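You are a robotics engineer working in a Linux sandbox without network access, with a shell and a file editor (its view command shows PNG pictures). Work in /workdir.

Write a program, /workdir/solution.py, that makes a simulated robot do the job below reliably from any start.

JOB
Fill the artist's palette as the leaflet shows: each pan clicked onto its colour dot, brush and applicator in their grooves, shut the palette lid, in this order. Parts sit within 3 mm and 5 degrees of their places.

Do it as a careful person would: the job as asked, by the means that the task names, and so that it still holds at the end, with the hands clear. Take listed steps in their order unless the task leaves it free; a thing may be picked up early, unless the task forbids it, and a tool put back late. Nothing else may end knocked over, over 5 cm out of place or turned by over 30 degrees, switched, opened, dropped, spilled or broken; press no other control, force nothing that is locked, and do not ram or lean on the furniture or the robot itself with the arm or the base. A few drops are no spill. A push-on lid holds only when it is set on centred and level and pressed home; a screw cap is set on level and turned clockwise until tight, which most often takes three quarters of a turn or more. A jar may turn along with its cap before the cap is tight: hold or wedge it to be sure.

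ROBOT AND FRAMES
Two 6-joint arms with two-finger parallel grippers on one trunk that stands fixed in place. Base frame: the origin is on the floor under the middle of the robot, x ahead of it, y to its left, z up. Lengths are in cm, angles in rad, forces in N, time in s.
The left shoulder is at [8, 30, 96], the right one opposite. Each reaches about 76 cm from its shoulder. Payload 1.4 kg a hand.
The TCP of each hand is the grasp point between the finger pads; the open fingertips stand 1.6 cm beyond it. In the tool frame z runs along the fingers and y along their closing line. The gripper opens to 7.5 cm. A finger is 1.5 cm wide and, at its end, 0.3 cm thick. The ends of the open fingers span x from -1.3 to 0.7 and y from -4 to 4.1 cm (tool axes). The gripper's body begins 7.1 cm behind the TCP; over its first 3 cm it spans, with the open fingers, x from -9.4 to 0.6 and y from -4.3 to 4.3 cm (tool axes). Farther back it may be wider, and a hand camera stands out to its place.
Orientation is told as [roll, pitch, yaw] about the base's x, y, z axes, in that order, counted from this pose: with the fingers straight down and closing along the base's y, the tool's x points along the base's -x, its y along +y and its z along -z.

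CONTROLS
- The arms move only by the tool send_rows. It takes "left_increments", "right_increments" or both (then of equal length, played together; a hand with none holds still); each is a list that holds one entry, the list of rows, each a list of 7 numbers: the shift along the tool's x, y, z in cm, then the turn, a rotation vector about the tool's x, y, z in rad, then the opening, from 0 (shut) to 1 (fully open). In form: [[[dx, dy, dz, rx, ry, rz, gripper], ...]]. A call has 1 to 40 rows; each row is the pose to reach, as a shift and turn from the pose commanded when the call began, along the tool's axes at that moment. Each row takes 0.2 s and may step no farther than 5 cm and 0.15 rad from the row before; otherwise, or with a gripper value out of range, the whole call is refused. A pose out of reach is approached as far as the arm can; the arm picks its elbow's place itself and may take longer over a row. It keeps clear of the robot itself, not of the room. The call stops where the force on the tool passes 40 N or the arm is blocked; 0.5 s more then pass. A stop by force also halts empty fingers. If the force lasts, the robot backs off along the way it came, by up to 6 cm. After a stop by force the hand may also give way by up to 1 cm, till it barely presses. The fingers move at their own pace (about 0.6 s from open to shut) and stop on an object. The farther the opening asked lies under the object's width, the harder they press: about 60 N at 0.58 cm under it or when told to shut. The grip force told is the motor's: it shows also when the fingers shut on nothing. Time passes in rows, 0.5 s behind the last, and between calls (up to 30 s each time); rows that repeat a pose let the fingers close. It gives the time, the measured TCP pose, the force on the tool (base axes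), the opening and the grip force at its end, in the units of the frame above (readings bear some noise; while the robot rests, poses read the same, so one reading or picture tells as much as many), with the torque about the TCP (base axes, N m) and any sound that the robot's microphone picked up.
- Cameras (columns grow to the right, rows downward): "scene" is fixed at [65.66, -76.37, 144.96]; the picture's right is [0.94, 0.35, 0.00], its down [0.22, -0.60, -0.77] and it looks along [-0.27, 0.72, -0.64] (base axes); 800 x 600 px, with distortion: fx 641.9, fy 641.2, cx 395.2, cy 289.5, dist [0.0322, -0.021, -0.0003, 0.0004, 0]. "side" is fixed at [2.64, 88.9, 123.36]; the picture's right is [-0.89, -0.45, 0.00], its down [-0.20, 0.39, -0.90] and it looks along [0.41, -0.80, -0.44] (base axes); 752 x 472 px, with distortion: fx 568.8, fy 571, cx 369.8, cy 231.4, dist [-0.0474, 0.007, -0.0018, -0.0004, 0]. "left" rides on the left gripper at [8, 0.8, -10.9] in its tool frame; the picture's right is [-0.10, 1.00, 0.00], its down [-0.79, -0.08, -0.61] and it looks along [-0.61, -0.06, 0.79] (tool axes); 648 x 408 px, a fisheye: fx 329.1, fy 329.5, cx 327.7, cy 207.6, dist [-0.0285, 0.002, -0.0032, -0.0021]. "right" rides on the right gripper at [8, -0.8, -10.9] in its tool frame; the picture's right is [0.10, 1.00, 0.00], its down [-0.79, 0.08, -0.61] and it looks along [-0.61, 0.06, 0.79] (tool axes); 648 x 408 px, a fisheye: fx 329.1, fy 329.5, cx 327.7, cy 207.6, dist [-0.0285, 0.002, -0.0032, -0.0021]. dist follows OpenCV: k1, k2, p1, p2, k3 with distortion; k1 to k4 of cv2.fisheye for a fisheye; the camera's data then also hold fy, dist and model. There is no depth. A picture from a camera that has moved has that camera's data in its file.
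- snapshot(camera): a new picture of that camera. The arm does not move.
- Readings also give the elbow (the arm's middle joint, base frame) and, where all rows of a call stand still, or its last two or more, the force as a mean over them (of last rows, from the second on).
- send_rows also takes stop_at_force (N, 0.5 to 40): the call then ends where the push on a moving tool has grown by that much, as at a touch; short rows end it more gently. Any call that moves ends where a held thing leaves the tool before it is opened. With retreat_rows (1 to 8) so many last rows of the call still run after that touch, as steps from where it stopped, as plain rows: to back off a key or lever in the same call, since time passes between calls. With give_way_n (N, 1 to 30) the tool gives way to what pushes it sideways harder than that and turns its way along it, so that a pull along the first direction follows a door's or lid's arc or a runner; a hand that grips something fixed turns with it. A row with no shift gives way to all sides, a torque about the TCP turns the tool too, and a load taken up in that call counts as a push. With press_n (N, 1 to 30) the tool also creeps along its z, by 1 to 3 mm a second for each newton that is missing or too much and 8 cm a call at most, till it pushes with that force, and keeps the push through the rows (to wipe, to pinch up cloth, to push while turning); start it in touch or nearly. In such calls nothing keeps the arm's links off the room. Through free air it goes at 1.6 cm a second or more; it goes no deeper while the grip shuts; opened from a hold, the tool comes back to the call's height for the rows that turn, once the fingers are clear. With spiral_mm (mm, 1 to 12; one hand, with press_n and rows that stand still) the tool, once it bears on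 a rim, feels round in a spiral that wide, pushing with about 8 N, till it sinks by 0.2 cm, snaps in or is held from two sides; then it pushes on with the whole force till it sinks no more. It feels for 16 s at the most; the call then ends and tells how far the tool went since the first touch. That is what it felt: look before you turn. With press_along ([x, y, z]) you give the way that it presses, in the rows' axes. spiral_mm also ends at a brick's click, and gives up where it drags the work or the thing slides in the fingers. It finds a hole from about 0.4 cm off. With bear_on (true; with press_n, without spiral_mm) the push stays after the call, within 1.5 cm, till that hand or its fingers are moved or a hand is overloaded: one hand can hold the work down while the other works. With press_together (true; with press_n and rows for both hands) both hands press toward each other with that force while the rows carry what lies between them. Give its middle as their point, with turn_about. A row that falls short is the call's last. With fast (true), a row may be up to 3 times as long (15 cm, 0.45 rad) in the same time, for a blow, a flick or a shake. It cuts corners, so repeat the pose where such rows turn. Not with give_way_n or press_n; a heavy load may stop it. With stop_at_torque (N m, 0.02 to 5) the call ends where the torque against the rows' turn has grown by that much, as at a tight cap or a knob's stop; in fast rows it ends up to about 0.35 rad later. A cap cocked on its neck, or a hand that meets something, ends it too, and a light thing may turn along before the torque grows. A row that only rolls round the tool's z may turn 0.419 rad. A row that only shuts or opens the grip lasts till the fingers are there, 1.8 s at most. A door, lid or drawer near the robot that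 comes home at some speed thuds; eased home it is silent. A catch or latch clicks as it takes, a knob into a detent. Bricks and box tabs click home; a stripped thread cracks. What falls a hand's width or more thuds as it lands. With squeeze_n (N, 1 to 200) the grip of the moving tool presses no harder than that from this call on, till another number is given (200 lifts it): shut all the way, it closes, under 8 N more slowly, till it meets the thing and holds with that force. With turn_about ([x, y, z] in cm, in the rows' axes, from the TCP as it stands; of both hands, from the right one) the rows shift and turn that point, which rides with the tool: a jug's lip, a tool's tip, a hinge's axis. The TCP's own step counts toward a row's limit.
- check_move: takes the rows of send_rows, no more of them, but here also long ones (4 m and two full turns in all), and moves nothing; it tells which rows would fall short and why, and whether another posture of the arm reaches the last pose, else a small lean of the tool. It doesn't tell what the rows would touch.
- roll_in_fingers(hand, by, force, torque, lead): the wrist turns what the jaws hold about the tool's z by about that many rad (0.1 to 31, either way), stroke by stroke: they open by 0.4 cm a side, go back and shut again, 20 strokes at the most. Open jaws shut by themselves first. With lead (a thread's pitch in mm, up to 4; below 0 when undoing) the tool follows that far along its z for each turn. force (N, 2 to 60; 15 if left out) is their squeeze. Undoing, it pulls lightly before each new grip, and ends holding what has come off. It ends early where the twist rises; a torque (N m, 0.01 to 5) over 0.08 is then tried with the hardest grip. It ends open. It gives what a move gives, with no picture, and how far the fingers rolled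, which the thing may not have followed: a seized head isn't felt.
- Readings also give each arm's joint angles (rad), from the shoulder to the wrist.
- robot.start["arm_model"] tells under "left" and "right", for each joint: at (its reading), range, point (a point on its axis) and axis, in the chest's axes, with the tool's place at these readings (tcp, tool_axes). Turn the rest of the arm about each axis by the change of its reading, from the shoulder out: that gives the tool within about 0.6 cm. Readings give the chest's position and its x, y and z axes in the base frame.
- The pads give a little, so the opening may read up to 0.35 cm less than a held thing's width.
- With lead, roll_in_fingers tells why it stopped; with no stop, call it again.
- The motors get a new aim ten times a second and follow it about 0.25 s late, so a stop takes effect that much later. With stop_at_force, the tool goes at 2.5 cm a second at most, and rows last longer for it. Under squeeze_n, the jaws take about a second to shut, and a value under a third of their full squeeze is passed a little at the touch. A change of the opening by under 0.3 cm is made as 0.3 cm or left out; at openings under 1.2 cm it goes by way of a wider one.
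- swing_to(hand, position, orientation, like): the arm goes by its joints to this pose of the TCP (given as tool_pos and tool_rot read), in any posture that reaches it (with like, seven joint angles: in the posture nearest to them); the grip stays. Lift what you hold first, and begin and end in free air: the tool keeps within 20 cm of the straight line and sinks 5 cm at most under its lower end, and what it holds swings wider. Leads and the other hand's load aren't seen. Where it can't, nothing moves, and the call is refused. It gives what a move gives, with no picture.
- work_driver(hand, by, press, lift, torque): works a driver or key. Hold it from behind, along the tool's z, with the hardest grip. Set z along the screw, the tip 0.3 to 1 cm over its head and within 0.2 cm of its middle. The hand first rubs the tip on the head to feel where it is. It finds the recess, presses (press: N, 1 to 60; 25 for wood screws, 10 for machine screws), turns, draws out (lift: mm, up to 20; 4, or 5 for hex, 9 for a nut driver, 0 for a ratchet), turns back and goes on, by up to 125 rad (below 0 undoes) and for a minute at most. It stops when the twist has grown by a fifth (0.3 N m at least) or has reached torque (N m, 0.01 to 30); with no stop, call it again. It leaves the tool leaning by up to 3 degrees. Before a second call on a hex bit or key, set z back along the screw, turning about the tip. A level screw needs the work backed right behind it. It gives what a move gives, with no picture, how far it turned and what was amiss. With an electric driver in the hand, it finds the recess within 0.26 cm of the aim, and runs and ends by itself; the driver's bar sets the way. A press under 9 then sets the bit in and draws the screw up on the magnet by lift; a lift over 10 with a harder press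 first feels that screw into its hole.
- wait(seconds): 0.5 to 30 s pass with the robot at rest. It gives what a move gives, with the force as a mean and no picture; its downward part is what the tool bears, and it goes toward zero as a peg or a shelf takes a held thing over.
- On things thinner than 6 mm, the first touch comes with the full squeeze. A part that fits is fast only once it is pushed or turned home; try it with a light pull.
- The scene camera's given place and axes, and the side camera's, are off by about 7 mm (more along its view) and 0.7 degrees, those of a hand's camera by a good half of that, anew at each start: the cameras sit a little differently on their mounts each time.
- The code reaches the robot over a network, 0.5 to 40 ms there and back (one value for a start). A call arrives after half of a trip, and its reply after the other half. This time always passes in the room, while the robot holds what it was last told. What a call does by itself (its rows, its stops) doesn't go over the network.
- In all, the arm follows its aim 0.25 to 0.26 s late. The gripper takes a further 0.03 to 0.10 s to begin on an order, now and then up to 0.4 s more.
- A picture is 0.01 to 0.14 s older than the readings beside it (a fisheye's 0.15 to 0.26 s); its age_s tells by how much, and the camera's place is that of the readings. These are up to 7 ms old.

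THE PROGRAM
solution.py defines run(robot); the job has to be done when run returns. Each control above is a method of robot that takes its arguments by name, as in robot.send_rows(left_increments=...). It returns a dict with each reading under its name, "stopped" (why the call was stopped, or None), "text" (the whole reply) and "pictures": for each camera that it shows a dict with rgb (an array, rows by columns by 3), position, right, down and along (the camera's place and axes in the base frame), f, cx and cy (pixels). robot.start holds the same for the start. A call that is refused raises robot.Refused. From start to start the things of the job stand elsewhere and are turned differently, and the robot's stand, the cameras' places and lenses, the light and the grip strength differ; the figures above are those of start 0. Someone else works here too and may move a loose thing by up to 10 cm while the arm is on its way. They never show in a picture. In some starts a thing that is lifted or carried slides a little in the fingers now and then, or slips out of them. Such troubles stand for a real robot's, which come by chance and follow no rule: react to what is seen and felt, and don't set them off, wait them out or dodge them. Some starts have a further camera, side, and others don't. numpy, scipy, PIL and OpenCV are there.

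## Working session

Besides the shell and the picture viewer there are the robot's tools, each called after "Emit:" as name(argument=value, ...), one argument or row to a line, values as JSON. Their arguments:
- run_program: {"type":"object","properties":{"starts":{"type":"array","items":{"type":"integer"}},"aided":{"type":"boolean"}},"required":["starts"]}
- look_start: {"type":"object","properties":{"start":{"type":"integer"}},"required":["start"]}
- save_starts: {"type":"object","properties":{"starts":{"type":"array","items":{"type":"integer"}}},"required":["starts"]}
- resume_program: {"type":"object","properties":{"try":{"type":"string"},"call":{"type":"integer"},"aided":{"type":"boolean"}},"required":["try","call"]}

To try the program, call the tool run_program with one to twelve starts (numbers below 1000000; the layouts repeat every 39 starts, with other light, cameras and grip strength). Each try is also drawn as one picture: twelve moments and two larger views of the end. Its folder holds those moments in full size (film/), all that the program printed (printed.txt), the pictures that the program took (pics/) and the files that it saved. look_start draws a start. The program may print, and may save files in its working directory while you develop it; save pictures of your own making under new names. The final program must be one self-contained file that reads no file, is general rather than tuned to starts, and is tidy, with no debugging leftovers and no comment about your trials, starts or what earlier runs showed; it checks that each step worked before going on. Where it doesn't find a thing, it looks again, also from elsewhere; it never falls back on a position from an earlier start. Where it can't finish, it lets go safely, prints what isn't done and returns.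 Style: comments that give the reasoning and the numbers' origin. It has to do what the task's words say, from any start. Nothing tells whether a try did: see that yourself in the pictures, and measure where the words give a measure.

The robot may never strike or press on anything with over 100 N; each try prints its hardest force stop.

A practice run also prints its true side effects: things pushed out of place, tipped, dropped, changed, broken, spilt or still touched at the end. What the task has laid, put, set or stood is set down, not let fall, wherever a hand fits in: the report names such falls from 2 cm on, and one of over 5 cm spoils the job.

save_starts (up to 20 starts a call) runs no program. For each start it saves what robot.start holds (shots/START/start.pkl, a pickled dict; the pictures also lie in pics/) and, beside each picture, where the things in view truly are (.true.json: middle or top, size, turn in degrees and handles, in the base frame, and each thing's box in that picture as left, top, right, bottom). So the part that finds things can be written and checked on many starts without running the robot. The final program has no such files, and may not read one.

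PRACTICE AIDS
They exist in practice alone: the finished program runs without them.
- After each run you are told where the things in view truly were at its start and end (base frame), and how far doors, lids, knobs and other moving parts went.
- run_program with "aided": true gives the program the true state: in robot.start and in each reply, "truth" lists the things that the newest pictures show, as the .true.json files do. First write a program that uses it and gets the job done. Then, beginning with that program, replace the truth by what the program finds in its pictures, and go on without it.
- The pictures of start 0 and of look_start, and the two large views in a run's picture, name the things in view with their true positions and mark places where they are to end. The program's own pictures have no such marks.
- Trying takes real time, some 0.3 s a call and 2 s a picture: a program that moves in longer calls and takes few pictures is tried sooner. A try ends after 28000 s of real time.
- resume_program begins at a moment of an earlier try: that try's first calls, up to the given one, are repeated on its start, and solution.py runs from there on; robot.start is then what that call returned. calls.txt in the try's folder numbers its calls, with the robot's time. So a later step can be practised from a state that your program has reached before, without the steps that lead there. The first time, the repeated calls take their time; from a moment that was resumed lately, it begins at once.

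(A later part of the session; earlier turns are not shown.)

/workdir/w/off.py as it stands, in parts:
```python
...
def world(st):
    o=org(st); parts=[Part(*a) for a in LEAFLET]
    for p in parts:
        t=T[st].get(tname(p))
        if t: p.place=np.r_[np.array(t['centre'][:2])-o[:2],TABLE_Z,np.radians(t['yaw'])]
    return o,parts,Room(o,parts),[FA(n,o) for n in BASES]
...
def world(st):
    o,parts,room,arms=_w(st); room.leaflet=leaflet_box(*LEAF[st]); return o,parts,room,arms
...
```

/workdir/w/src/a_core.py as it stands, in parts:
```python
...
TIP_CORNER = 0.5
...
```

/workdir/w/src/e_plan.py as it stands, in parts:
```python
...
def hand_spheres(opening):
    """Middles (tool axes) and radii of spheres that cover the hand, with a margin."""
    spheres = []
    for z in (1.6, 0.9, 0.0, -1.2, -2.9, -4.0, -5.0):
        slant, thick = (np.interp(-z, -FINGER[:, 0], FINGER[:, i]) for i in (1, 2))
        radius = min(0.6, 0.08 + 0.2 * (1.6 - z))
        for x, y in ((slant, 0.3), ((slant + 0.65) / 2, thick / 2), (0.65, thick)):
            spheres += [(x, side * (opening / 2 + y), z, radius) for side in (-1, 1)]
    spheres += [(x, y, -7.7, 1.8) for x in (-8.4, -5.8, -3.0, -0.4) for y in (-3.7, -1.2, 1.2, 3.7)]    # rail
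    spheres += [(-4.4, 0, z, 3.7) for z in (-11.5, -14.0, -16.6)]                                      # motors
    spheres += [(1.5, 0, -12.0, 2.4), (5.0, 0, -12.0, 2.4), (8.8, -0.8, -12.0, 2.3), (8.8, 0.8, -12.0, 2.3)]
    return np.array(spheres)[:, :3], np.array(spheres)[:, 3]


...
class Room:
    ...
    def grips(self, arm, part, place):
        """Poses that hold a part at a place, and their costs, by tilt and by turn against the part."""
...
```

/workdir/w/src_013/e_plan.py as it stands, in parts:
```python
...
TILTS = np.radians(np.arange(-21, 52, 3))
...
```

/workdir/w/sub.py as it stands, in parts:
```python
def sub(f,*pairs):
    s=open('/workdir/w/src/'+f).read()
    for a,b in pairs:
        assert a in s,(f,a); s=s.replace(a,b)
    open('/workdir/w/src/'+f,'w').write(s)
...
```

```bash
cd /workdir; cat w/src/f_job.py; cat w/src/z_run.py
```

```text
# --------------------------------------------------------------------- the job

# The palette may stand anywhere on the table before the robot; this is the middle of the search.
SEARCH_MIDDLE, SEARCH_REACH = np.array([45.0, 15.0, 75.4]), 22
CALIBRATION_VIEWS = 10
DRAG_FORCE = 4      # N
LID_REOPENED = np.radians(122)
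HOVER = 0.3         # of a held part's underside over the palette while it is lined up


class Job:
    def __init__(self, robot):
        self.robot = robot
        self.parts = [Part(*entry) for entry in LEAFLET]
        self.arms = [Arm(robot, side) for side in BASES]
        self.room = None
        self.working = None             # the arm that is out of its parking place
        self.fixed_cameras = {}         # name: place, axes and colour cast
        self.lost_at = None             # where the hand was at the last setback
        self.shut = False

    # ---- getting ready

    def prepare(self):
        for arm in self.arms:
            tcp, axes = arm.command
            arm.send(inverse(np.r_[tcp[:2], 7.0], axes)[None])      # as high as the hands start, over everything
            arm.swing(*self.parking(arm))
        origin = self.find_palette()
        dev(f"origin {origin}")  #dev
        self.room = Room(origin, self.parts)
        for arm in self.arms:
            arm.model = Calibration(arm.side, origin)
            arm.pose = self.parking_pose(arm)
        views = [view for arm in self.arms for view in self.calibrate(arm)]
        self.adopt_fixed_cameras(origin)
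        leaflet = locate_leaflet(views, self.parts)
        if leaflet:
            self.room.leaflet = leaflet_box(*leaflet)
        self.search(self.parts, views + self.fixed_views())

    @staticmethod
    def parking(arm):
        """High up and turned outward, clear of the other arm and of the scene camera's view."""
        heading = rot(2, 0.85 if arm.side == "left" else -0.85)
        return heading @ [24.0, 0, 4.0], heading @ FINGERS_DOWN

    def parking_pose(self, arm):
        tcp, axes = self.parking(arm)
        return np.r_[arm.model.base + tcp + axes @ TIP, np.arctan2(tcp[1], tcp[0]), 0, 0]

    def use(self, arm):
        """Park the arm that was at work, if it is not this one."""
        if self.working not in (None, arm):
            self.working.move(self.room.way(self.working, self.parking_pose(self.working)))
        self.working = arm

    def find_palette(self):
        """The palette's origin in the base frame, to a centimetre or two."""
        def pictures():
            fixed = [name for name in ("scene", "side") if name in self.robot.start["pictures"]]
            for name in fixed:
                yield self.robot.start["pictures"][name]
                yield self.robot.snapshot(camera=name)["pictures"][name]
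            for arm, inward in zip(self.arms, (-1, 1)):
                for heading in (0.3, 0.8):
                    arm.swing(rot(2, inward * heading) @ [20, 0, 6.0], rot(2, inward * heading) @ FINGERS_DOWN)
                    picture = self.robot.snapshot(camera=arm.side)["pictures"][arm.side]
                    arm.swing(*self.parking(arm))
                    yield picture

        for picture in pictures():
            view, score = search_palette(as_told(picture, SEARCH_MIDDLE), self.parts, SEARCH_REACH, [0], [0])
            dev(f"palette score {score:.2f}")  #dev
            if score > 0.55:
                return picture["position"] - view.position
        raise Setback("no camera shows the palette")

    def adopt_fixed_cameras(self, origin):
        """Place the fixed cameras that show the palette by it, which takes out most of their error."""
        for name in ("scene", "side"):
            if name in self.robot.start["pictures"]:
                picture = self.robot.snapshot(camera=name)["pictures"][name]
                view, score = search_palette(as_told(picture, origin), self.parts, 4, [0], [0])
                if score > 0.5:
                    self.fixed_cameras[name] = view.position, view.axes, colour_cast(view)

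    def fixed_views(self):
        return [View(balanced(self.robot.snapshot(camera=name)["pictures"][name], cast), position, axes)
                for name, (position, axes, cast) in self.fixed_cameras.items()]

    def lookouts(self, arm, targets, margin):
        """Random free poses, and how sharply the hand's camera would show the targets from each."""
        radius, heading, z, turn, tilt = self.room.random.uniform(
            [18, -1.5, 4, -1.6, -0.35], [60, 1.5, 20, 1.6, 0.7], (4000, 5)).T
        base = arm.model.stand()[0]
        poses = np.stack([base[0] + radius * np.cos(heading), base[1] + radius * np.sin(heading), z,
                          heading + turn, tilt, 0 * z], -1)
        poses = poses[within(TABLE, poses, 3)]
        poses = poses[self.room.clearance(arm, poses, FULL_OPENING) > margin]
        blank = arm.view(self.robot.start["pictures"][arm.side], arm.q, FULL_OPENING)
        views = (View(blank.picture, *arm.model.camera(q), blank.hidden) for q in arm.model.joints(poses))
        return poses, np.array([self.sharpness(view, targets) for view in views])

    def sharpness(self, view, points):
        """Pixels per cm with which a view shows points; the lid's frame and pane halve their worth."""
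        shown = view.shows(view.project(points)) & (unit(view.position - points)[:, 2] > 0.4)
        shown &= ~self.room.hides(view.position, points)
        return shown * sharpness(view, points) / (1 + hidden_by(lid_box(self.room.lid), view.position, points))

    def look_from(self, arm, pose, margin=0.9):
        """The view from a pose; None if no way leads there."""
        self.use(arm)
        arm.opening = FULL_OPENING
        try:
            way = self.room.way(arm, raised(pose, 1.2), margin)
        except Setback:
            return None
        arm.settle(pose, way)
        return arm.look()

    def sight_palette(self, view, spread=(0.15, 0.003), reaches=(4, 3, 2, 2)):
        """The view as the palette's edges correct it, and its fix; a wider search if they aren't in place."""
        fixed, step, covariance, share = fit_palette(view, self.parts, np.array(spread), reaches)
        if share < 0.65:
            dev(f"  share {share:.2f}, searching")  #dev
            found, _ = search_palette(view, self.parts, 5, (-1.5, 0, 1.5), np.radians([-6, -3, 0, 3, 6]))
            found = fit_palette(found, self.parts, np.array([1, 0.06]), (10, 8, 5, 3, 2))[0]
            fixed, step, covariance, share = fit_palette(found, self.parts, np.array([1, 0.06]), (3, 2, 2))
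            view = found
        dev(f"  palette share {share:.2f}", 2)  #dev
        return (fixed, (view.moved(step), covariance)) if share >= 0.65 else (None, None)

    def calibrate(self, arm):
        """Look at the palette in very different postures. Gives the views, for the search for parts."""
        wells = np.array([part.home[:3] for part in self.parts])
        poses, sharp = self.lookouts(arm, wells, 2.5)
        worth = np.minimum(sharp, 9).mean(1)
        poses = poses[worth > 0.6 * np.sort(worth)[-20]]
        postures = arm.model.joints(poses) * [2, 1.5, 1.5, 1, 1, 0.6]
        novelty = np.full(len(poses), 9.0)
        taken = []
        for _ in range(3 * CALIBRATION_VIEWS):
            # The first moves may be off by 4 cm, so they keep that far from everything.
            margin = max(1.5, 5.0 - 1.2 * len(arm.model.fixes))
            room = self.room.clearance(arm, poses, FULL_OPENING)
            best = np.argmax(np.where(room > margin, novelty, 0) + 0.01 * room - 0.3 * np.abs(poses[:, 4]) * (not taken))
            novelty = np.minimum(novelty, np.linalg.norm(postures - postures[best], axis=1))
            view = self.look_from(arm, poses[best], margin)
            if view is None:
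                continue
            taken.append((view.picture, arm.q, arm.gap))
            _, fix = self.sight_palette(view, (0.5, 0.03), (8, 5, 3, 2, 2))
            if fix:
                dev(f"  cal {arm.side} {poses[best]} off {fix[0].position - view.position} {np.degrees(turn_vector(fix[0].axes @ view.axes.T))}")  #dev
                arm.model.add(arm.q, *fix)
            if len(arm.model.fixes) == CALIBRATION_VIEWS:
                break
        else:
            raise Setback(f"the {arm.side} camera does not show the palette clearly")
        tips = locate_fingertips([View(picture, *arm.model.mount()) for picture, _, _ in taken], FULL_OPENING)
        if tips is None:
            raise Setback(f"the {arm.side} camera does not show the fingertips")
        arm.model.tips = taken[0][0], tips
        arm.model.fit()
        dev_model(arm)  #dev
        arm.cast = np.median([colour_cast(arm.view(*shot)) for shot in taken], 0)
        return [arm.view(*shot) for shot in taken]

    # ---- finding parts

    def sightings(self, view, area=TABLE, strays=()):
        """The loose parts that a view shows on the table, and the strays among them on the palette."""
        found = find_parts(view, [part for part in self.parts if not part.done], area)
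        if strays:
            found += find_parts(view, strays, FIXTURE, on_palette=True)
        for sighting in found:
            # The fixed cameras are placed to 7 mm only, so a hand's camera has the better word.
            sighting.quality *= 1 if view.picture["model"] == "fisheye" else 0.45
        return [s for s in found if not self.room.hides(view.position, s.place[:3] + UP)
                and all(distance_to(p.kind.body, p.home, s.place) > -0.6 for p in self.parts
                        if p.done and p.kind is s.kind and mismatch(s.tone, p, s.shade) < 3.5)]

    def note(self, sightings, last_places, wanted):
        """Update the parts' places. One that isn't wanted is moved only on the word of a good sighting."""
        named = name_sightings(sightings, last_places)
        for part, sighting in named.items():
            if part in wanted or sighting.quality > 5:
                part.place = sighting.place
        return named

    def search(self, wanted, views, near=None):
        """Find these parts: in the given views, then from wherever most of the unseen table shows."""
        cells = grid(np.add(TABLE, [2, -9, 2, -2]), TABLE_Z + 1, 3.0).reshape(-1, 3)
        unseen = np.ones(len(cells))
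        if near is not None:
            apart = np.linalg.norm((cells - near[:3])[:, :2], axis=1)
            unseen = 0.02 + np.exp(-0.5 * (apart / 8) ** 2) + 5 * (apart < 3)
        last_places = {part: part.place for part in self.parts if not part.done}
        strays = wanted if near is not None and within(FIXTURE, near, 12) else ()
        found, options = [], None

        def chance(sharp):
            return np.clip((sharp - 2.5) / 5, 0, 0.7)

        for looks in range(16):
            for view in views:
                found += self.sightings(view, strays=strays)
                unseen *= 1 - chance(self.sharpness(view, cells)) * (view.picture["model"] == "fisheye")
            named = self.note(found, last_places, wanted)
            missing = [part for part in wanted if part not in named or named[part].quality < 3.5 - 0.5 * looks]
            dev(f"search: missing {[(p.name, p in named) for p in missing]} unseen {unseen.sum():.0f}")  #dev
            if not missing:
                break
            if looks == 0:
                for part in missing:
                    if part in named:       # glimpsed: a closer look is due
                        unseen += 10 * (np.linalg.norm(cells - part.place[:3], axis=1) < 3)
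                options = {arm: self.lookouts(arm, cells, 1.5) for arm in self.arms}
            gains = {arm: chance(sharp) @ unseen * (1.2 if arm is self.working else 1)
                     for arm, (_, sharp) in options.items()}
            arm = max(gains, key=lambda a: gains[a].max())
            poses, sharp = options[arm]
            views = list(filter(None, [self.look_from(arm, poses[gains[arm].argmax()])]))
            sharp[gains[arm].argmax()] = 0
            if looks % 5 == 1:
                views += self.fixed_views()
        for part in wanted:
            if part not in named:
                part.place = None
        dev_parts(self)  #dev

    def spot(self, arm, part):
        """Look for a part under the hand, and farther if it is gone. Gives how far off it lay."""
        view, before = arm.look(), part.place
        x, y = before[:2]
        last_places = {other: other.place for other in self.parts if not other.done}
        # Whatever has been put beside it is noted too, so that the fingers keep clear of it.
        found = self.sightings(view, (x - 9, x + 9, y - 9, y + 9))
        found += filter(None, [confirm(view, part, before, expected=True)])
        if part not in self.note(found, last_places, [part]):
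            dev(f"  spot: {part.name} not there")  #dev
            self.search([part], [view], before)
            return np.inf
        period = 2 * np.pi if part.kind is BRUSH else np.pi
        part.place[3] = before[3] + (0 if part.kind.body.round else wrap(part.place[3] - before[3], period))
        dev(f"  spot moved {part.place - before} {dev_truth(part, part.place)}", 1 + (np.linalg.norm(part.place - before) < 0.5))  #dev
        return np.linalg.norm((part.place - before) * [1, 1, 0, part.kind.lever])

    # ---- moving parts

    def fill(self, part):
        """Bring one part into its well, starting over from where it lies after each setback."""
        for _ in range(16):
            try:
                if part.place is None:
                    self.search([part], [], self.lost_at)
                if part.place is not None:
                    self.advance(part)
            except (Setback, self.robot.Refused) as setback:
                print(f"{part.name}: {setback}")
                dev(f"SETBACK {part.name}: {setback}")  #dev
                self.recover()
            if part.done:
                return
        raise Setback(f"the {part.name} " + ("is nowhere to be seen" if part.place is None else "could not be placed"))

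    def advance(self, part):
        """Do the next thing that brings a part nearer to its well."""
        opened = self.room if self.room.lid > LID_CLEAR else self.room.with_lid(LID_REOPENED)
        leg = opened.next_leg(self.arms, part)
        if leg:
            return self.carry(part, *leg) if opened is self.room else self.swing_lid(LID_REOPENED)
        # It lies too far out, or behind the lid: the less the lid has to be raised for it, the better.
        lids = [self.room.lid] + [lid for lid in (np.radians(85), np.radians(68), LID_STAYS) if lid < self.room.lid - 0.1]
        for margin, partway in ((0.7, False), (0.5, True), (0.1, True)):
            for lid in lids:
                room = self.room.with_lid(lid)
                leg = room.next_leg(self.arms, part)
                drag = None if leg else room.drag(self.arms, part, margin, partway)
                if (leg or drag) and lid < self.room.lid:
                    return self.swing_lid(lid)
                if leg or drag:
                    return self.carry(part, *leg) if leg else self.slide(part, *drag)
        raise Setback("it lies out of reach")

    def recover(self):
        """Set down whatever is still held, right where the hand is, and lift the hand clear."""
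        arm = self.working
        arm.swing(*forward(arm.q))
        arm.pose = arm.actual()
        self.lost_at = arm.pose
        if len(arm.load) and arm.gap > 0.5:
            corners = arm.pose[:3] + (arm.load - TIP) @ pose_axes(arm.pose).T
            floor = 0 if within(FIXTURE, corners).any() else TABLE_Z
            arm.move(line(arm.pose, raised(arm.pose, min(0, floor - corners[:, 2].min())), 0.4))
        self.release(arm, min(FULL_OPENING, arm.gap + 1))

    def slide(self, part, arm, poses):
        """Drag a part under the fingertips, which grip its top better than the table does its underside."""
        dev(f"{part.name}: {arm.side} drags {poses[0]} by {(poses[-1] - poses[0])[:2]} lid {np.degrees(self.room.lid):.0f}")  #dev
        self.use(arm)
        arm.opening = 0
        arm.settle(raised(poses[0], 0.3), self.room.way(arm, raised(poses[0], 1.2)), rise=0.9, tolerance=0.2)
        dev_shot(arm)  #dev
        path = arm.model.joints(np.r_[[poses[0]] * 2, line(poses[0], poses[-1], 0.4), [poses[-1]] * 3]) + arm.lag
        pressed = arm.pressing(path, -DRAG_FORCE * UP)
        part.place = part.place + np.r_[poses[-1, :3] - poses[0, :3], 0]
        arm.send(np.r_[np.linspace(path[0], pressed[0], 6), pressed, np.linspace(pressed[-1], path[-1], 4)])
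        arm.pose = poses[-1]
        dev(f"  dragged, tip off {(arm.actual() - arm.pose)[:3]}")  #dev
        arm.move(line(arm.pose, raised(arm.pose, 1.5), 0.5))
        expected = part.place  #dev
        self.search([part], [arm.look()], part.place)
        dev(f"  part off {None if part.place is None else part.place - expected}")  #dev

    def carry(self, part, arm, pick, place, drop):
        """Take a part with the pose pick and set it down at a place with the pose drop."""
        kind, turn = part.kind, pick[3] - part.place[3]
        width = float(grip_width(kind, turn))
        dev(f"{part.name}: {arm.side} {pick[:2].round()} tilt {np.degrees(pick[4]):.0f} to {'home' if place is part.home else place[:2]} t={arm.clock:.0f}")  #dev
        self.use(arm)
        from_palette = within(FIXTURE, part.place)
        arm.opening = width + 1.6
        above = raised(pick, TRAVEL_Z - pick[2])
        arm.settle(raised(above, -0.6), self.room.way(arm, above), rise=0.6)
        if self.spot(arm, part) > 1.0:
            return
        pick = self.room.facing(arm, grip_pose(kind, part.place, turn, pick[4]))
        if self.room.clearance(arm, raised(pick, np.array([0, 1.2])), arm.opening, part).min() < -0.35:
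            return                      # something now lies where a finger was to go
        arm.settle(pick, rise=1.6, tolerance=0.15, lever=2)
        arm.grip(0)
        self.check_grip(arm, width)
        # The pads centre the part and square it to their faces; along them it stays where it lay.
        miss = (arm.actual() - pick)[:3] @ rot(2, pick[3]) * [1, 0, 1]
        dev(f"  gripped gap {arm.gap} miss {miss}", 2)  #dev
        corners = put(kind.body.outline(1.5)[0], part.place)
        arm.load = (corners - pick[:3]) @ pose_axes(pick) + TIP
        part.place = None
        drop = drop + np.r_[rot(2, drop[3]) @ miss, 0, 0, 0]
        arm.move(line(pick, raised(pick, TRAVEL_Z + 0.4 - pick[2]), 0.8))
        way = self.room.way(arm, raised(drop, TRAVEL_Z - drop[2]))
        if place is part.home:
            self.insert(arm, part, drop, way, width)
        else:
            arm.settle(raised(drop, 0.4), way, rise=TRAVEL_Z - drop[2] - 0.4)
            self.check_grip(arm, width)
            arm.move(line(arm.pose, raised(drop, -0.4 if from_palette else -0.15), 0.2))
            self.release(arm, width + 1.6)
            part.place = place.copy()

    def check_grip(self, arm, width):
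        # The pads give by up to 0.35 cm.
        if not width - 0.45 < arm.gap < width + 0.25:
            raise Setback(f"the fingers are {arm.gap:.1f} cm apart, not {width:.1f}")

    def release(self, arm, opening):
        arm.grip(opening)
        arm.load = np.zeros((0, 3))
        arm.move(line(arm.pose, raised(arm.pose, max(0.5, TRAVEL_Z + 0.5 - arm.pose[2])), 0.6))

    def insert(self, arm, part, seat, way, width):
        """Line a held part up with its well in pictures that show both, then lower it in."""
        kind, lift = part.kind, WELL_DEPTH + HOVER
        pose = raised(seat, lift)
        # The part's middle and yaw, from the fingertips and in the hand's level axes.
        held = np.r_[(part.home[:3] - seat[:3]) @ rot(2, seat[3]), part.home[3] - seat[3]]
        arm.settle(pose, way, rise=TRAVEL_Z - pose[2], tolerance=0.3)
        for attempt in range(5):
            self.check_grip(arm, width)
            now = arm.actual()
            expected = np.r_[now[:3] + rot(2, now[3]) @ held[:3], now[3] + held[3]]
            view = arm.look()
            if kind.pan:
                place, share = fit_part(view, part, expected, (0.3, 0.3, 0.06, 0.01), (10, 6, 3, 2, 2))
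            else:
                place, share = slide_stick(view, part, expected, 2.0)
            if share < (0.3 if kind.pan else 8):
                place = expected
            held = np.r_[(place[:3] - now[:3]) @ rot(2, now[3]), place[3] - now[3]]
            view.hide(np.concatenate([put(kind.body.outline(0.8)[0], place, z) for z in (0, kind.height)]))
            # Where a picture fails, the calibration alone is good to about a millimetre.
            fixed = self.sight_palette(view)[0] or view
            turn = fixed.axes @ view.axes.T
            seen = np.r_[fixed.position + turn @ (place[:3] - view.position), place[3] + turn_vector(turn)[2]]
            error = (part.home + [0, 0, lift, 0] - seen) * [1, 1, 1, kind.lever > 0]
            dev(f"  align {attempt} err {error * [1, 1, 1, 57.3]} share {share:.2f} inhand {np.r_[(place - expected)[:3] @ rot(2, now[3]), 57.3 * (place - expected)[3]]} model {seen - place} {dev_truth(part, seen)}", 1 + (share > 0.4 and np.linalg.norm(place - expected) < 0.3))  #dev
            dev_held(arm, part, expected, place, seen)  #dev
            # The rims lead in by half a millimetre more than the wells' own room.
            if np.linalg.norm(error * [1, 1, 0, kind.lever]) < 0.06 + 0.015 * attempt:
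                break
            pose = np.r_[place[:3] + error[:3] + rot(2, error[3]) @ (now[:3] - place[:3]), now[3] + error[3], now[4:]]
            arm.settle(pose, tolerance=0.05, lever=kind.lever)
        drop = lift - error[2]
        arm.heard = []
        arm.move([*line(arm.pose, raised(arm.pose, -drop - 0.1), 0.2), raised(arm.pose, -drop - 0.1)])
        dev(f"  lowered by {(arm.actual() - now)[:3]} of {drop:.2f} heard {arm.heard[-1]} F {arm.force}", 2)  #dev
        self.release(arm, width + 0.9)
        part.place = part.home + [0, 0, 0.1, 0]
        self.press_home(arm, part, seat)

    def press_home(self, arm, part, seat):
        """See that a part lies in its well, then press it down with the shut fingertips."""
        kind = part.kind
        view = arm.look()
        rims = View(view.picture, view.position, view.axes, view.hidden.copy())
        rims.hide(np.concatenate([put(kind.body.outline(0.8, 0.3)[0], part.home, z) for z in (0.5, kind.height + 0.3)]))
        fixed = self.sight_palette(rims)[0] or view
        fixed.hidden = view.hidden
        part.place, share = fit_part(fixed, part, part.place, (0.3, 0.3, 0.02, 0.03), (8, 5, 3, 2))
        error = (part.place - part.home) * [1, 1, 0, kind.lever]
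        dev(f"  released after {DEV['held'][-1]['k'] - [h['k'] for h in DEV['held'] if h['name'] == part.name][0] + 1}: err {error} share {share:.2f} {dev_truth(part, part.place)}", 1 + (np.linalg.norm(error) < 0.15 and share > 0.5))  #dev
        if np.linalg.norm(error) > 0.3:
            part.place[2] = ON_PALETTE_Z
            raise Setback(f"it lies {np.linalg.norm(error):.1f} cm off its well")
        arm.opening = 0
        arm.settle(raised(seat, kind.height - TIP_HEIGHT + 0.4), rise=1.2)
        arm.move(line(arm.pose, raised(arm.pose, -0.45), 0.2))
        before = arm.actual()  #dev
        for force in (16, 23, 30) if kind.pan else (8,):
            arm.push(force)
            dev(f"  push {force} heard {''.join(arm.heard)} at {before[:3] - part.home[:3]} moved {(arm.actual() - before)[:3]}", 1 + (force <= 16))  #dev
            if not kind.pan or "snap" in "".join(arm.heard):
                part.done, part.place = True, part.home
                break
        arm.move(line(arm.pose, raised(arm.pose, TRAVEL_Z + 0.5 - arm.pose[2]), 0.8))
        if not part.done:
            part.place[2] = ON_PALETTE_Z
            raise Setback("it did not click")

    # ---- the lid

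    def stroke_lid(self, goal):
        """Lead the lid toward an angle with one stroke, and see where it has got to."""
        arm, reached, poses = self.room.lid_stroke(self.arms, goal)
        dev(f"lid {np.degrees(self.room.lid):.0f} to {np.degrees(reached):.0f}: {arm.side} {poses[0]}")  #dev
        self.use(arm)
        arm.opening = CAGE
        arm.move(self.room.way(arm, backed_off(poses[0], 5)))
        arm.move([*line(arm.pose, poses[0], 0.8), poses[0], *poses, *[poses[-1]] * 3])
        dev_shot(arm)  #dev
        arm.move(line(arm.pose, backed_off(arm.pose, 5), 0.3))
        angles = np.radians(np.arange(-2, 134, 0.5))
        seen = locate_lid([arm.look(), *self.fixed_views()], angles)
        self.room.lid = reached if seen is None else seen
        return seen

    def swing_lid(self, goal):
        for _ in range(5):
            if abs(goal - self.room.lid) < 0.08:
                return
            # The fingers stand some 1.7 cm off the lid at first, so they go that much farther.
            self.stroke_lid(goal + 0.11 * np.sign(goal - self.room.lid))
        raise Setback("the lid does not follow the fingers")

    def shut_lid(self):
        self.swing_lid(LID_STAYS)
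        seen = self.stroke_lid(0.05)
        self.shut = seen is not None and seen < 0.05
def run(robot):
    job = Job(robot)
    try:
        job.prepare()
        for part in job.parts:
            job.fill(part)
        job.shut_lid()
        job.use(None)
    except (Setback, robot.Refused) as setback:
        print("Stopped:", setback)
        dev(f"STOPPED {setback}")  #dev
    except Exception:  #dev
        dev(traceback.format_exc())  #dev
    finally:  #dev
        dev_save(job)  #dev
```

```bash
cd /workdir; cat w/p8.py; cat w/devlib.py; cat w/off.py; cat w/sub.py; cat w/build.py
```

```text
from off import *
from multiprocessing import Pool
def job(st):
    o,parts,room,arms=world(st); J=Job.__new__(Job); J.room=room; J.arms=arms; J.parts=parts; txt=[]; t0=time.time()
    def carry(part,arm,pick,place,drop):
        if place is part.home: part.done=True; tl.append(np.degrees(pick[4]))
        else: txt.append(f'relay{np.degrees(pick[4]):.0f}')
        part.place=place.copy()
    def slide(part,arm,poses):
        txt.append(f'[{part.name} {part.place[:2].round()} {arm.side[0]} drag {(poses[-1]-poses[0])[:2].round()} {np.degrees(poses[0,3:]).round()}]'); part.place=part.place+np.r_[(poses[-1]-poses[0])[:3],0]
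    def swing(g): room.lid=g; txt.append(f'LID{np.degrees(g):.0f}')
    J.carry,J.slide,J.swing_lid=carry,slide,swing; tl=[]
    for p in parts:
        for _ in range(9):
            if p.place is None or p.done: break
            try: J.advance(p)
            except Setback as s: txt.append(f'FAIL {p.name} {p.place[:2].round()}'); break
        p.place=p.home; p.done=True
    return f'{st} {time.time()-t0:.0f}s tilt{max(tl):.0f} '+' '.join(txt)
if __name__=='__main__':
    for t in Pool(2).imap(job,[int(a) for a in sys.argv[1:]] or range(39)): print(t,flush=True)
import pickle, time, traceback
np.set_printoptions(linewidth=200, suppress=True, precision=2)
DEV = dict(log=[], truth={}, n=0, held=[], t0=time.time(), origin=None)
DEVJOB = []
def dev(text, level=1):
    print(('~' if level > 1 else '') + text, file=open('dev.txt', 'a'))
def dev_reply(arm, reply):
    arm.clock = reply['clock']; arm.force = reply[arm.side + '_contact_force']
    if reply.get('heard') and 'snap' not in str(reply['heard']): dev(f"HEARD {reply['heard']} t={arm.clock}")
    if reply.get('stopped'): dev(f"STOP {reply['text'][:400]}")
def dev_picture(arm, picture):
    DEV['log'].append(dict(side=arm.side, q=arm.q, gap=arm.gap, x=arm.model.x.copy(), base=arm.model.base, pose=arm.pose, t=arm.clock, load=len(arm.load),
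                           parts=[(None if p.place is None else p.place.copy(), p.done) for p in DEVJOB[0].parts] if DEVJOB else None,
                           truth={k: (t['centre'], t['yaw'], t.get('tilt')) for k, t in DEV['truth'].items()},
                           picture=dict(picture, rgb=cv2.imencode('.png', picture['rgb'])[1])))
    dev(f"  picture {len(DEV['log']) - 1} t={arm.clock:.0f} real={time.time() - DEV['t0']:.0f}", 2)
class DevRobot:
    def __init__(s, r): s.r = r; s.Refused = r.Refused; s.start = r.start; s.note(r.start)
    def note(s, rep):
        for t in rep.get('truth') or []: DEV['truth'][t['name']] = t
        return rep
    def __getattr__(s, k): return lambda **kw: s.note(getattr(s.r, k)(**kw))
def dev_name(p): return {'brush': 'palette brush', 'applicator': 'shadow applicator'}.get(p.name, p.name.replace(' pan', ' eye shadow pan').replace('blusher', 'blusher pan'))
def dev_truth(part, place):
    t = DEV['truth'].get(dev_name(part))
    if t is None or DEV['origin'] is None: return ''
    e = place[:3] + DEV['origin'] + part.kind.height / 2 * UP - t['centre']
    a = '' if part.kind.body.round else f" a{np.degrees(wrap(place[3] - np.radians(t['yaw']), np.pi)):.1f}"
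    return f"[vs truth {e}{a} tilt {t.get('tilt')}]"
def dev_model(arm):
    m = arm.model; x = m.x
    DEV['origin'] = np.r_[np.round(((BASES[arm.side] - m.base)[:2] - [3.25, 4.75]) / 5) * 5 + [3.25, 4.75], 75.4]
    q, p, a, w = (np.array(v) for v in zip(*m.fixes)); pc, ac = m.camera(q); e = p - pc; r = turn_vector(a @ ac.transpose(0, 2, 1))
    tip = e + np.cross(r, m.tool(q)[0] - pc)
    dev(f"model {arm.side} off {np.degrees(x[:6])} base {m.stand()[0] + DEV['origin'] - BASES[arm.side]} lean {np.degrees(x[9:11])} mount {x[11:14]} {np.degrees(x[14:17])} sag {np.degrees(x[17:] + m.USUAL_SAG)}\n   resid tip {tip.std(0)} rot {np.degrees(r.std(0))} tips {(View(m.tips[0], *m.mount()).project(fingertips(7.5)) - m.tips[1]).ravel()}")
def dev_parts(job):
    dev('parts: ' + '; '.join(f"{p.name} {None if p.place is None else p.place[:2].round(1)}" for p in job.parts if not p.done), 2)
    dev('parts off: ' + '; '.join(f"{p.name} {dev_truth(p, p.place)}" for p in job.parts if not p.done and p.place is not None and dev_name(p) in DEV['truth']
        and np.linalg.norm(p.place[:2] + DEV['origin'][:2] - DEV['truth'][dev_name(p)]['centre'][:2]) > .35))
def dev_held(arm, part, expected, place, seen):
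    DEV['held'].append(dict(k=len(DEV['log']) - 1, name=part.name, expected=expected, place=place, seen=seen, cast=arm.cast, truth=DEV['truth'].get(dev_name(part))))
def dev_state(job):
    return dict(parts=[(p.place, p.done) for p in job.parts], leaflet=job.room and job.room.leaflet, lid=job.room and job.room.lid,
                arms={a.side: dict(cast=a.cast, x=a.model and a.model.x, base=a.model and a.model.base, fixes=a.model and a.model.fixes) for a in job.arms})
def dev_save(job):
    dev(f"END t={max(a.clock for a in job.arms):.0f} real={time.time() - DEV['t0']:.0f} done {sum(p.done for p in job.parts)} pictures {len(DEV['log'])}")
    pickle.dump(dict(DEV, state=dev_state(job)), open('dev.pkl', 'wb'))
_init = Job.__init__
def _newinit(self, robot): _init(self, robot); DEVJOB[:] = [self]
Job.__init__ = _newinit
def dev_true_place(part):
    t = DEV['truth'].get(dev_name(part))
    return None if t is None else np.r_[np.array(t['centre'][:2]) - DEV['origin'][:2], TABLE_Z, np.radians(t['yaw'])]
def dev_note(**k): pass
def dev_shot(arm):
    if DEV.get('shots'): arm.robot.snapshot(camera='scene'); arm.look()
import sys,pickle,time,os,glob; os.chdir("/workdir"); sys.path.insert(0,"/workdir/w")
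for f in sorted(glob.glob('w/src/[a-y]_*.py')): exec(compile(open(f).read(),f,'exec'))
from lidm import org; from mont import *
np.set_printoptions(linewidth=200,suppress=True,precision=2)
T=pickle.load(open('w/T.pkl','rb'))
def tname(p): return {'brush':'palette brush','applicator':'shadow applicator'}.get(p.name,p.name.replace(' pan',' eye shadow pan').replace('blusher','blusher pan'))
def dev(*a): pass
dev_reply=dev_picture=dev_model=dev_parts=dev_held=dev_truth=dev
class FA:
    def __init__(s,side,o): s.side=side; s.model=Calibration(side,o); s.model.x[10]=np.radians(-1); s.load=np.zeros((0,3)); s.opening=4.2
def world(st):
    o=org(st); parts=[Part(*a) for a in LEAFLET]
    for p in parts:
        t=T[st].get(tname(p))
        if t: p.place=np.r_[np.array(t['centre'][:2])-o[:2],TABLE_Z,np.radians(t['yaw'])]
    return o,parts,Room(o,parts),[FA(n,o) for n in BASES]
import re
LEAF={int(a):(float(x),float(y)) if float(s)>.4 else (15.,-2.) for a,s,x,y in re.findall(r'(\d+):\(([\d.]+) x([\d.]+) a\S+ y([-\d.]+)\)',open('w/leaf.txt').read())}
_w=world
def world(st):
    o,parts,room,arms=_w(st); room.leaflet=leaflet_box(*LEAF[st]); return o,parts,room,arms
def loadrun(r):
    D=pickle.load(open(glob.glob(f'runs/{r}*/dev.pkl')[0],'rb')); return D
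def runview(D,k):
    L=D['log'][k]; a=Arm.__new__(Arm); a.side=L['side']; a.model=Calibration(a.side,BASES[a.side]-L['base']); a.model.x=L['x']; a.model.tips=1; a.q=L['q']; a.pose=L['pose']; a.cast=D['state']['arms'][a.side]['cast']
    return a,a.view(dict(L['picture'],rgb=cv2.imdecode(L['picture']['rgb'],1)),L['q'],L['gap'])
def show(v,pts=(),k=2,box=None,mask=True):
    im=cv2.resize(v.rgb[...,::-1].clip(0,255).astype(np.uint8),None,fx=k,fy=k,interpolation=cv2.INTER_CUBIC)
    if mask: cv2.drawContours(im,cv2.findContours(cv2.resize(v.hidden,None,fx=k,fy=k),cv2.RETR_LIST,cv2.CHAIN_APPROX_NONE)[0],-1,(255,120,0),1)
    for P,c in zip(pts,((0,0,255),(0,255,0),(255,0,255))):
        for u in (v.project(P)+.5)*k-.5: cv2.circle(im,tuple(np.round(u*8).astype(int)),8,c,-1,cv2.LINE_AA,3)
    if box: im=im[int(box[1]*k):int(box[3]*k),int(box[0]*k):int(box[2]*k)]
    return im
def runs(*pats): return [os.path.basename(os.path.dirname(f)) for p in pats for f in sorted(glob.glob(f'runs/{p}*/dev.pkl'))]
def truthparts(D,k,r):
    """parts with true places at picture k (brown blusher from the job's own belief)"""
    L=D['log'][k]; parts=[Part(*a) for a in LEAFLET]; st=int(r.split('start')[1])%39; o=org(st)
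    for i,p in enumerate(parts):
        t=(L.get('truth') or {}).get(tname(p))
        if t is None and tname(p) in T[st]: t=T[st][tname(p)]; t=(t['centre'],t['yaw'],0)
        if t: p.place=np.r_[np.array(t[0])-o-[0,0,p.kind.height/2],np.radians(t[1])]; p.tilt=t[2]; p.place[2]=TABLE_Z if p.place[2]<-1.2 else p.place[2]
        else:
            later=[l['parts'][i][0] for l in D['log'][k:] if l.get('parts') and l['parts'][i][0] is not None]
            p.place=later[0] if later else D['state']['parts'][i][0]
        p.done=bool(L.get('parts') and L['parts'][i][1])
    return parts
NOTES=[]
def dev_note(**k): NOTES.append(k)
def pics(*pats,hover=None):
    for r in runs(*pats):
        D=loadrun(r)
        if len(D['log'])<20: continue
        nl=[k for k,L in enumerate(D['log']) if L['side']=='right'][0]
        for k,L in enumerate(D['log']):
            if L.get('load') or (hover is not None and bool(L.get('hover'))!=hover): continue
            if k<2*nl+3: L['x']=D['state']['arms'][L['side']]['x']
            yield r,D,k,L
BB=pickle.load(open('w/BB.pkl','rb')); BB[18]=np.array([11.,-28,TABLE_Z,1.2])
_w2=world
def world(st):
    o,parts,room,arms=_w2(st)
    if BB[st] is not None: parts[14].place=BB[st].copy(); parts[14].place[2]=TABLE_Z
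    return o,parts,room,arms
def sub(f,*pairs):
    s=open('/workdir/w/src/'+f).read()
    for a,b in pairs:
        assert a in s,(f,a); s=s.replace(a,b)
    open('/workdir/w/src/'+f,'w').write(s)
def between(f,a,b,new):
    s=open('/workdir/w/src/'+f).read(); i=s.index(a); j=s.index(b,i+1) if b else len(s)
    open('/workdir/w/src/'+f,'w').write(s[:i]+new+s[j:])
"""build.py dev [extra.py] | final"""
import sys,glob,re
src=''.join(open(f).read().rstrip('\n')+'\n\n\n' for f in sorted(glob.glob('/workdir/w/src/[a-z]_*.py'))).rstrip('\n')+'\n'
if sys.argv[1]=='dev':
    src+='\n\n'+open('/workdir/w/devlib.py').read()+''.join('\n'+open(f).read() for f in sys.argv[2:])+'\n_run = run\ndef run(robot): _run(DevRobot(robot))\n'
else:
    src=''.join(l for l in src.splitlines(True) if not l.rstrip().endswith('#dev'))
    assert 'dev' not in re.sub(r'deviation','',src)
compile(src,'solution.py','exec'); open('/workdir/solution.py','w').write(src); print(len(src.splitlines()),'lines')
```

```bash
cd /workdir; cat > w/p9.py <<'E'
from off import *
for st in range(39):
    o,parts,room,arms=world(st)
    for p in parts: p.place=None
    out=[]
    for p in parts:
        r=[]
        for arm in arms:
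            poses,c=room.grips(arm,p,p.home)
            f=np.isfinite(c).any(1)
            r.append('-' if not f.any() else f'{np.degrees(TILTS[f]).min():.0f}..{np.degrees(TILTS[f]).max():.0f}')
        out.append((p.name,r))
        p.place=p.home
    bad=[n for n,r in out if r==['-','-']]
    print(st,o[:2],bad,[(n,r) for n,r in out if n in('brown pan','pink blusher')])
E
python w/p9.py
```

```text
0 [43.25 14.75] [] [('brown pan', ['-21..6', '-21..6']), ('pink blusher', ['-', '-21..6'])]
1 [48.25 14.75] [] [('brown pan', ['-21..0', '-21..-18']), ('pink blusher', ['-', '-21..0'])]
2 [53.25  4.75] ['cream pan', 'beige pan'] [('brown pan', ['-', '-21..-18']), ('pink blusher', ['-', '-21..-6'])]
3 [38.25 24.75] [] [('brown pan', ['-21..6', '-21..-12']), ('pink blusher', ['-21..6', '-'])]
4 [43.25  9.75] [] [('brown pan', ['-21..6', '-21..6']), ('pink blusher', ['-', '-21..6'])]
5 [53.25 24.75] [] [('brown pan', ['-21..-3', '-']), ('pink blusher', ['-21..-21', '-'])]
6 [53.25 14.75] ['brown pan', 'pink blusher'] [('brown pan', ['-', '-']), ('pink blusher', ['-', '-'])]
7 [53.25 14.75] ['brown pan', 'pink blusher'] [('brown pan', ['-', '-']), ('pink blusher', ['-', '-'])]
8 [48.25 14.75] [] [('brown pan', ['-21..0', '-21..-18']), ('pink blusher', ['-', '-21..0'])]
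9 [38.25 14.75] [] [('brown pan', ['-21..6', '-21..6']), ('pink blusher', ['3..6', '-21..6'])]
10 [43.25  9.75] [] [('brown pan', ['-21..6', '-21..6']), ('pink blusher', ['-', '-21..6'])]
11 [53.25 24.75] [] [('brown pan', ['-21..-3', '-']), ('pink blusher', ['-21..-21', '-'])]
12 [53.25 19.75] ['pink blusher'] [('brown pan', ['-21..-18', '-']), ('pink blusher', ['-', '-'])]
13 [38.25  4.75] [] [('brown pan', ['-21..6', '-21..6']), ('pink blusher', ['-', '-21..6'])]
14 [53.25 19.75] ['pink blusher'] [('brown pan', ['-21..-18', '-']), ('pink blusher', ['-', '-'])]
15 [53.25  9.75] ['orange pan'] [('brown pan', ['-', '-21..-21']), ('pink blusher', ['-', '-21..-15'])]
16 [48.25 24.75] [] [('brown pan', ['-21..6', '-']), ('pink blusher', ['-21..6', '-'])]
17 [43.25 24.75] [] [('brown pan', ['-21..6', '-']), ('pink blusher', ['-21..6', '-'])]
18 [43.25 19.75] [] [('brown pan', ['-21..6', '-21..-9']), ('pink blusher', ['-21..6', '-'])]
19 [53.25 14.75] ['brown pan', 'pink blusher'] [('brown pan', ['-', '-']), ('pink blusher', ['-', '-'])]
20 [53.25  9.75] ['orange pan'] [('brown pan', ['-', '-21..-21']), ('pink blusher', ['-', '-21..-15'])]
21 [43.25 14.75] [] [('brown pan', ['-21..6', '-21..6']), ('pink blusher', ['-', '-21..6'])]
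22 [48.25 14.75] [] [('brown pan', ['-21..0', '-21..-18']), ('pink blusher', ['-', '-21..0'])]
23 [43.25 24.75] [] [('brown pan', ['-21..6', '-']), ('pink blusher', ['-21..6', '-'])]
24 [43.25 19.75] [] [('brown pan', ['-21..6', '-21..-9']), ('pink blusher', ['-21..6', '-'])]
25 [38.25  4.75] [] [('brown pan', ['-21..6', '-21..6']), ('pink blusher', ['-', '-21..6'])]
26 [53.25 14.75] ['brown pan', 'pink blusher'] [('brown pan', ['-', '-']), ('pink blusher', ['-', '-'])]
27 [48.25 24.75] [] [('brown pan', ['-21..6', '-']), ('pink blusher', ['-21..6', '-'])]
28 [53.25 14.75] ['brown pan', 'pink blusher'] [('brown pan', ['-', '-']), ('pink blusher', ['-', '-'])]
29 [53.25 14.75] ['brown pan', 'pink blusher'] [('brown pan', ['-', '-']), ('pink blusher', ['-', '-'])]
30 [43.25 14.75] [] [('brown pan', ['-21..6', '-21..6']), ('pink blusher', ['-', '-21..6'])]
31 [43.25 19.75] [] [('brown pan', ['-21..6', '-21..-9']), ('pink blusher', ['-21..6', '-'])]
32 [43.25  9.75] [] [('brown pan', ['-21..6', '-21..6']), ('pink blusher', ['-', '-21..6'])]
33 [48.25 14.75] [] [('brown pan', ['-21..0', '-21..-18']), ('pink blusher', ['-', '-21..0'])]
34 [43.25 19.75] [] [('brown pan', ['-21..6', '-21..-9']), ('pink blusher', ['-21..6', '-'])]
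35 [43.25  9.75] [] [('brown pan', ['-21..6', '-21..6']), ('pink blusher', ['-', '-21..6'])]
36 [53.25  9.75] ['orange pan'] [('brown pan', ['-', '-21..-21']), ('pink blusher', ['-', '-21..-15'])]
37 [48.25  9.75] [] [('brown pan', ['-21..-21', '-21..3']), ('pink blusher', ['-', '-21..6'])]
38 [43.25 14.75] [] [('brown pan', ['-21..6', '-21..6']), ('pink blusher', ['-', '-21..6'])]
```

```bash
cd /workdir/w; cat > ed.py <<'E'
from sub import *
sub('e_plan.py', ('''        for x, y in ((slant, 0.3), ((slant + 0.65) / 2, thick / 2), (0.65, thick)):''','''        edge = TIP_CORNER if z == 1.6 else 0.65
        for x, y in ((slant, 0.3), ((slant + edge) / 2, thick / 2), (edge, thick)):'''))
E
python ed.py; cd ..; python w/p9.py | awk '{$1="";print}' | sort | uniq
```

```text
 [38.25 14.75] [] [('brown pan', ['-21..48', '-21..51']), ('pink blusher', ['3..48', '-21..51'])]
 [38.25 24.75] [] [('brown pan', ['-21..51', '-21..51']), ('pink blusher', ['-21..48', '9..51'])]
 [38.25 4.75] [] [('brown pan', ['-21..48', '-21..51']), ('pink blusher', ['24..48', '-21..51'])]
 [43.25 14.75] [] [('brown pan', ['-21..48', '-21..51']), ('pink blusher', ['15..48', '-21..51'])]
 [43.25 19.75] [] [('brown pan', ['-21..51', '-21..51']), ('pink blusher', ['-21..48', '9..51'])]
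 [43.25 24.75] [] [('brown pan', ['-21..51', '27..51']), ('pink blusher', ['-21..48', '21..51'])]
 [43.25 9.75] [] [('brown pan', ['-21..48', '-21..51']), ('pink blusher', ['24..48', '-21..51'])]
 [48.25 14.75] [] [('brown pan', ['-21..48', '-21..51']), ('pink blusher', ['27..48', '-21..51'])]
 [48.25 24.75] [] [('brown pan', ['-21..51', '36..51']), ('pink blusher', ['-21..48', '30..51'])]
 [48.25 9.75] [] [('brown pan', ['-21..48', '-21..51']), ('pink blusher', ['36..48', '-21..51'])]
 [53.25 14.75] [] [('brown pan', ['24..48', '30..51']), ('pink blusher', ['36..48', '24..51'])]
 [53.25 19.75] [] [('brown pan', ['-21..48', '36..51']), ('pink blusher', ['30..48', '33..51'])]
 [53.25 24.75] [] [('brown pan', ['-21..48', '45..51']), ('pink blusher', ['-21..48', '42..48'])]
 [53.25 4.75] [] [('brown pan', ['39..48', '-21..51']), ('pink blusher', ['-', '-21..51'])]
 [53.25 9.75] [] [('brown pan', ['30..48', '-21..51']), ('pink blusher', ['45..48', '-21..51'])]
```

```bash
cd /workdir; timeout 550 python w/p8.py 2>&1 | cut -c1-600
```

```text
0 17s tilt24 relay39 [brown blusher [ 19. -23.] r drag [-3. -5.] [48. 50. 45.]] relay39
1 5s tilt27 relay39 relay6
2 4s tilt39 [beige pan [ 14. -23.] r drag [-2. -4.] [48. 55. 60.]] relay-3
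3 9s tilt33 relay27 relay0
4 4s tilt9 relay-3
5 4s tilt30 relay42 relay30 relay15
6 8s tilt42 relay3 LID55 [black pan [11. -3.] l drag [1. 4.] [-56.  45. -30.]] relay33 LID122 relay3
7 7s tilt36 relay45
8 3s tilt33 relay33
9 4s tilt12 
10 12s tilt9 relay45 LID85 [green pan [17. -5.] r drag [ 1. -4.] [ 72.  45. -15.]] relay42 LID122
11 53s tilt33 relay42 relay24 LID68 [blue pan [16. -6.] l drag [-1.  3.] [-56.  45.  30.]] LID55 [blue pan [16. -4.] l drag [-2.  2.] [-48.  45.   0.]] [blue pan [13. -1.] l drag [-1.  3.] [-40.  35.   0.]] relay30 LID122 [pink blusher [ 13. -26.] l drag [-4. -1.] [-16.  45.  75.]] relay36 relay15 [applicator [ 7. 12.] l drag [-2.  4.] [-24.  20.   0.]]
12 5s tilt36 relay48 relay3 relay33
13 16s tilt9 [brown blusher [ 21. -20.] r drag [-2. -7.] [80. 55. 45.]] relay42 relay-9
14 9s tilt36 relay0 relay48 relay21
15 2s tilt36 relay15
16 3s tilt30 relay42 relay24 relay30 relay18
17 5s tilt18 relay0 relay12 relay-6
18 13s tilt33 relay51 relay51 relay27
19 15s tilt30 relay0 relay45 relay36 relay33 [applicator [11. 10.] l drag [-6.  2.] [16. 30.  0.]] relay-3
20 5s tilt39 relay51 relay15
21 16s tilt15 [brown pan [ 19. -23.] r drag [ 0. -4.] [56. 50. 45.]] relay42 LID85 relay33 LID122
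22 17s tilt27 LID85 [orange blusher [ 16. -21.] r drag [3. 0.] [40. 50. 45.]] relay42 LID122 relay0
23 13s tilt33 relay39 [orange blusher [ 22. -22.] r drag [-3. -5.] [56. 55. 45.]] relay42
24 13s tilt33 [pink pan [ 15. -23.] r drag [-4. -2.] [64. 50. 45.]] relay-9 relay51
25 3s tilt9 
26 7s tilt36 relay39 [purple pan [ 21. -23.] r drag [-4. -4.] [24. 60. 75.]] relay45 FAIL yellow pan [ 19. -14.] relay27 relay15
27 10s tilt30 relay3 LID68 [purple pan [ 20. -16.] l drag [-2. -7.] [-40.  40.  45.]] relay48 LID122 relay6 relay0
28 18s tilt36 relay6 relay3 [yellow pan [ 13. -24.] r drag [-2. -2.] [40. 45. 15.]] relay48
29 25s tilt45 relay0 [pink blusher [ 21. -26.] r drag [-4. -1.] [ 8. 50. 60.]] [orange blusher [ 20. -33.] r drag [-3.  0.] [-0. 50.  0.]] relay45 relay12
30 4s tilt24 relay-3
31 3s tilt33 relay39
32 3s tilt9 relay-3
33 2s tilt36 relay0
34 10s tilt33 LID85 relay48 LID122
35 3s tilt15 
36 8s tilt39 LID85 [purple pan [ 13. -21.] r drag [ 1. -3.] [40. 40. 75.]] relay42 LID122 relay21 relay42 relay0
37 5s tilt27 relay48
38 3s tilt24 relay27
```

```bash
cd /workdir; echo "DEV['shots']=True" > w/e3.py; python w/build.py dev w/e3.py
```

```text
1901 lines
```

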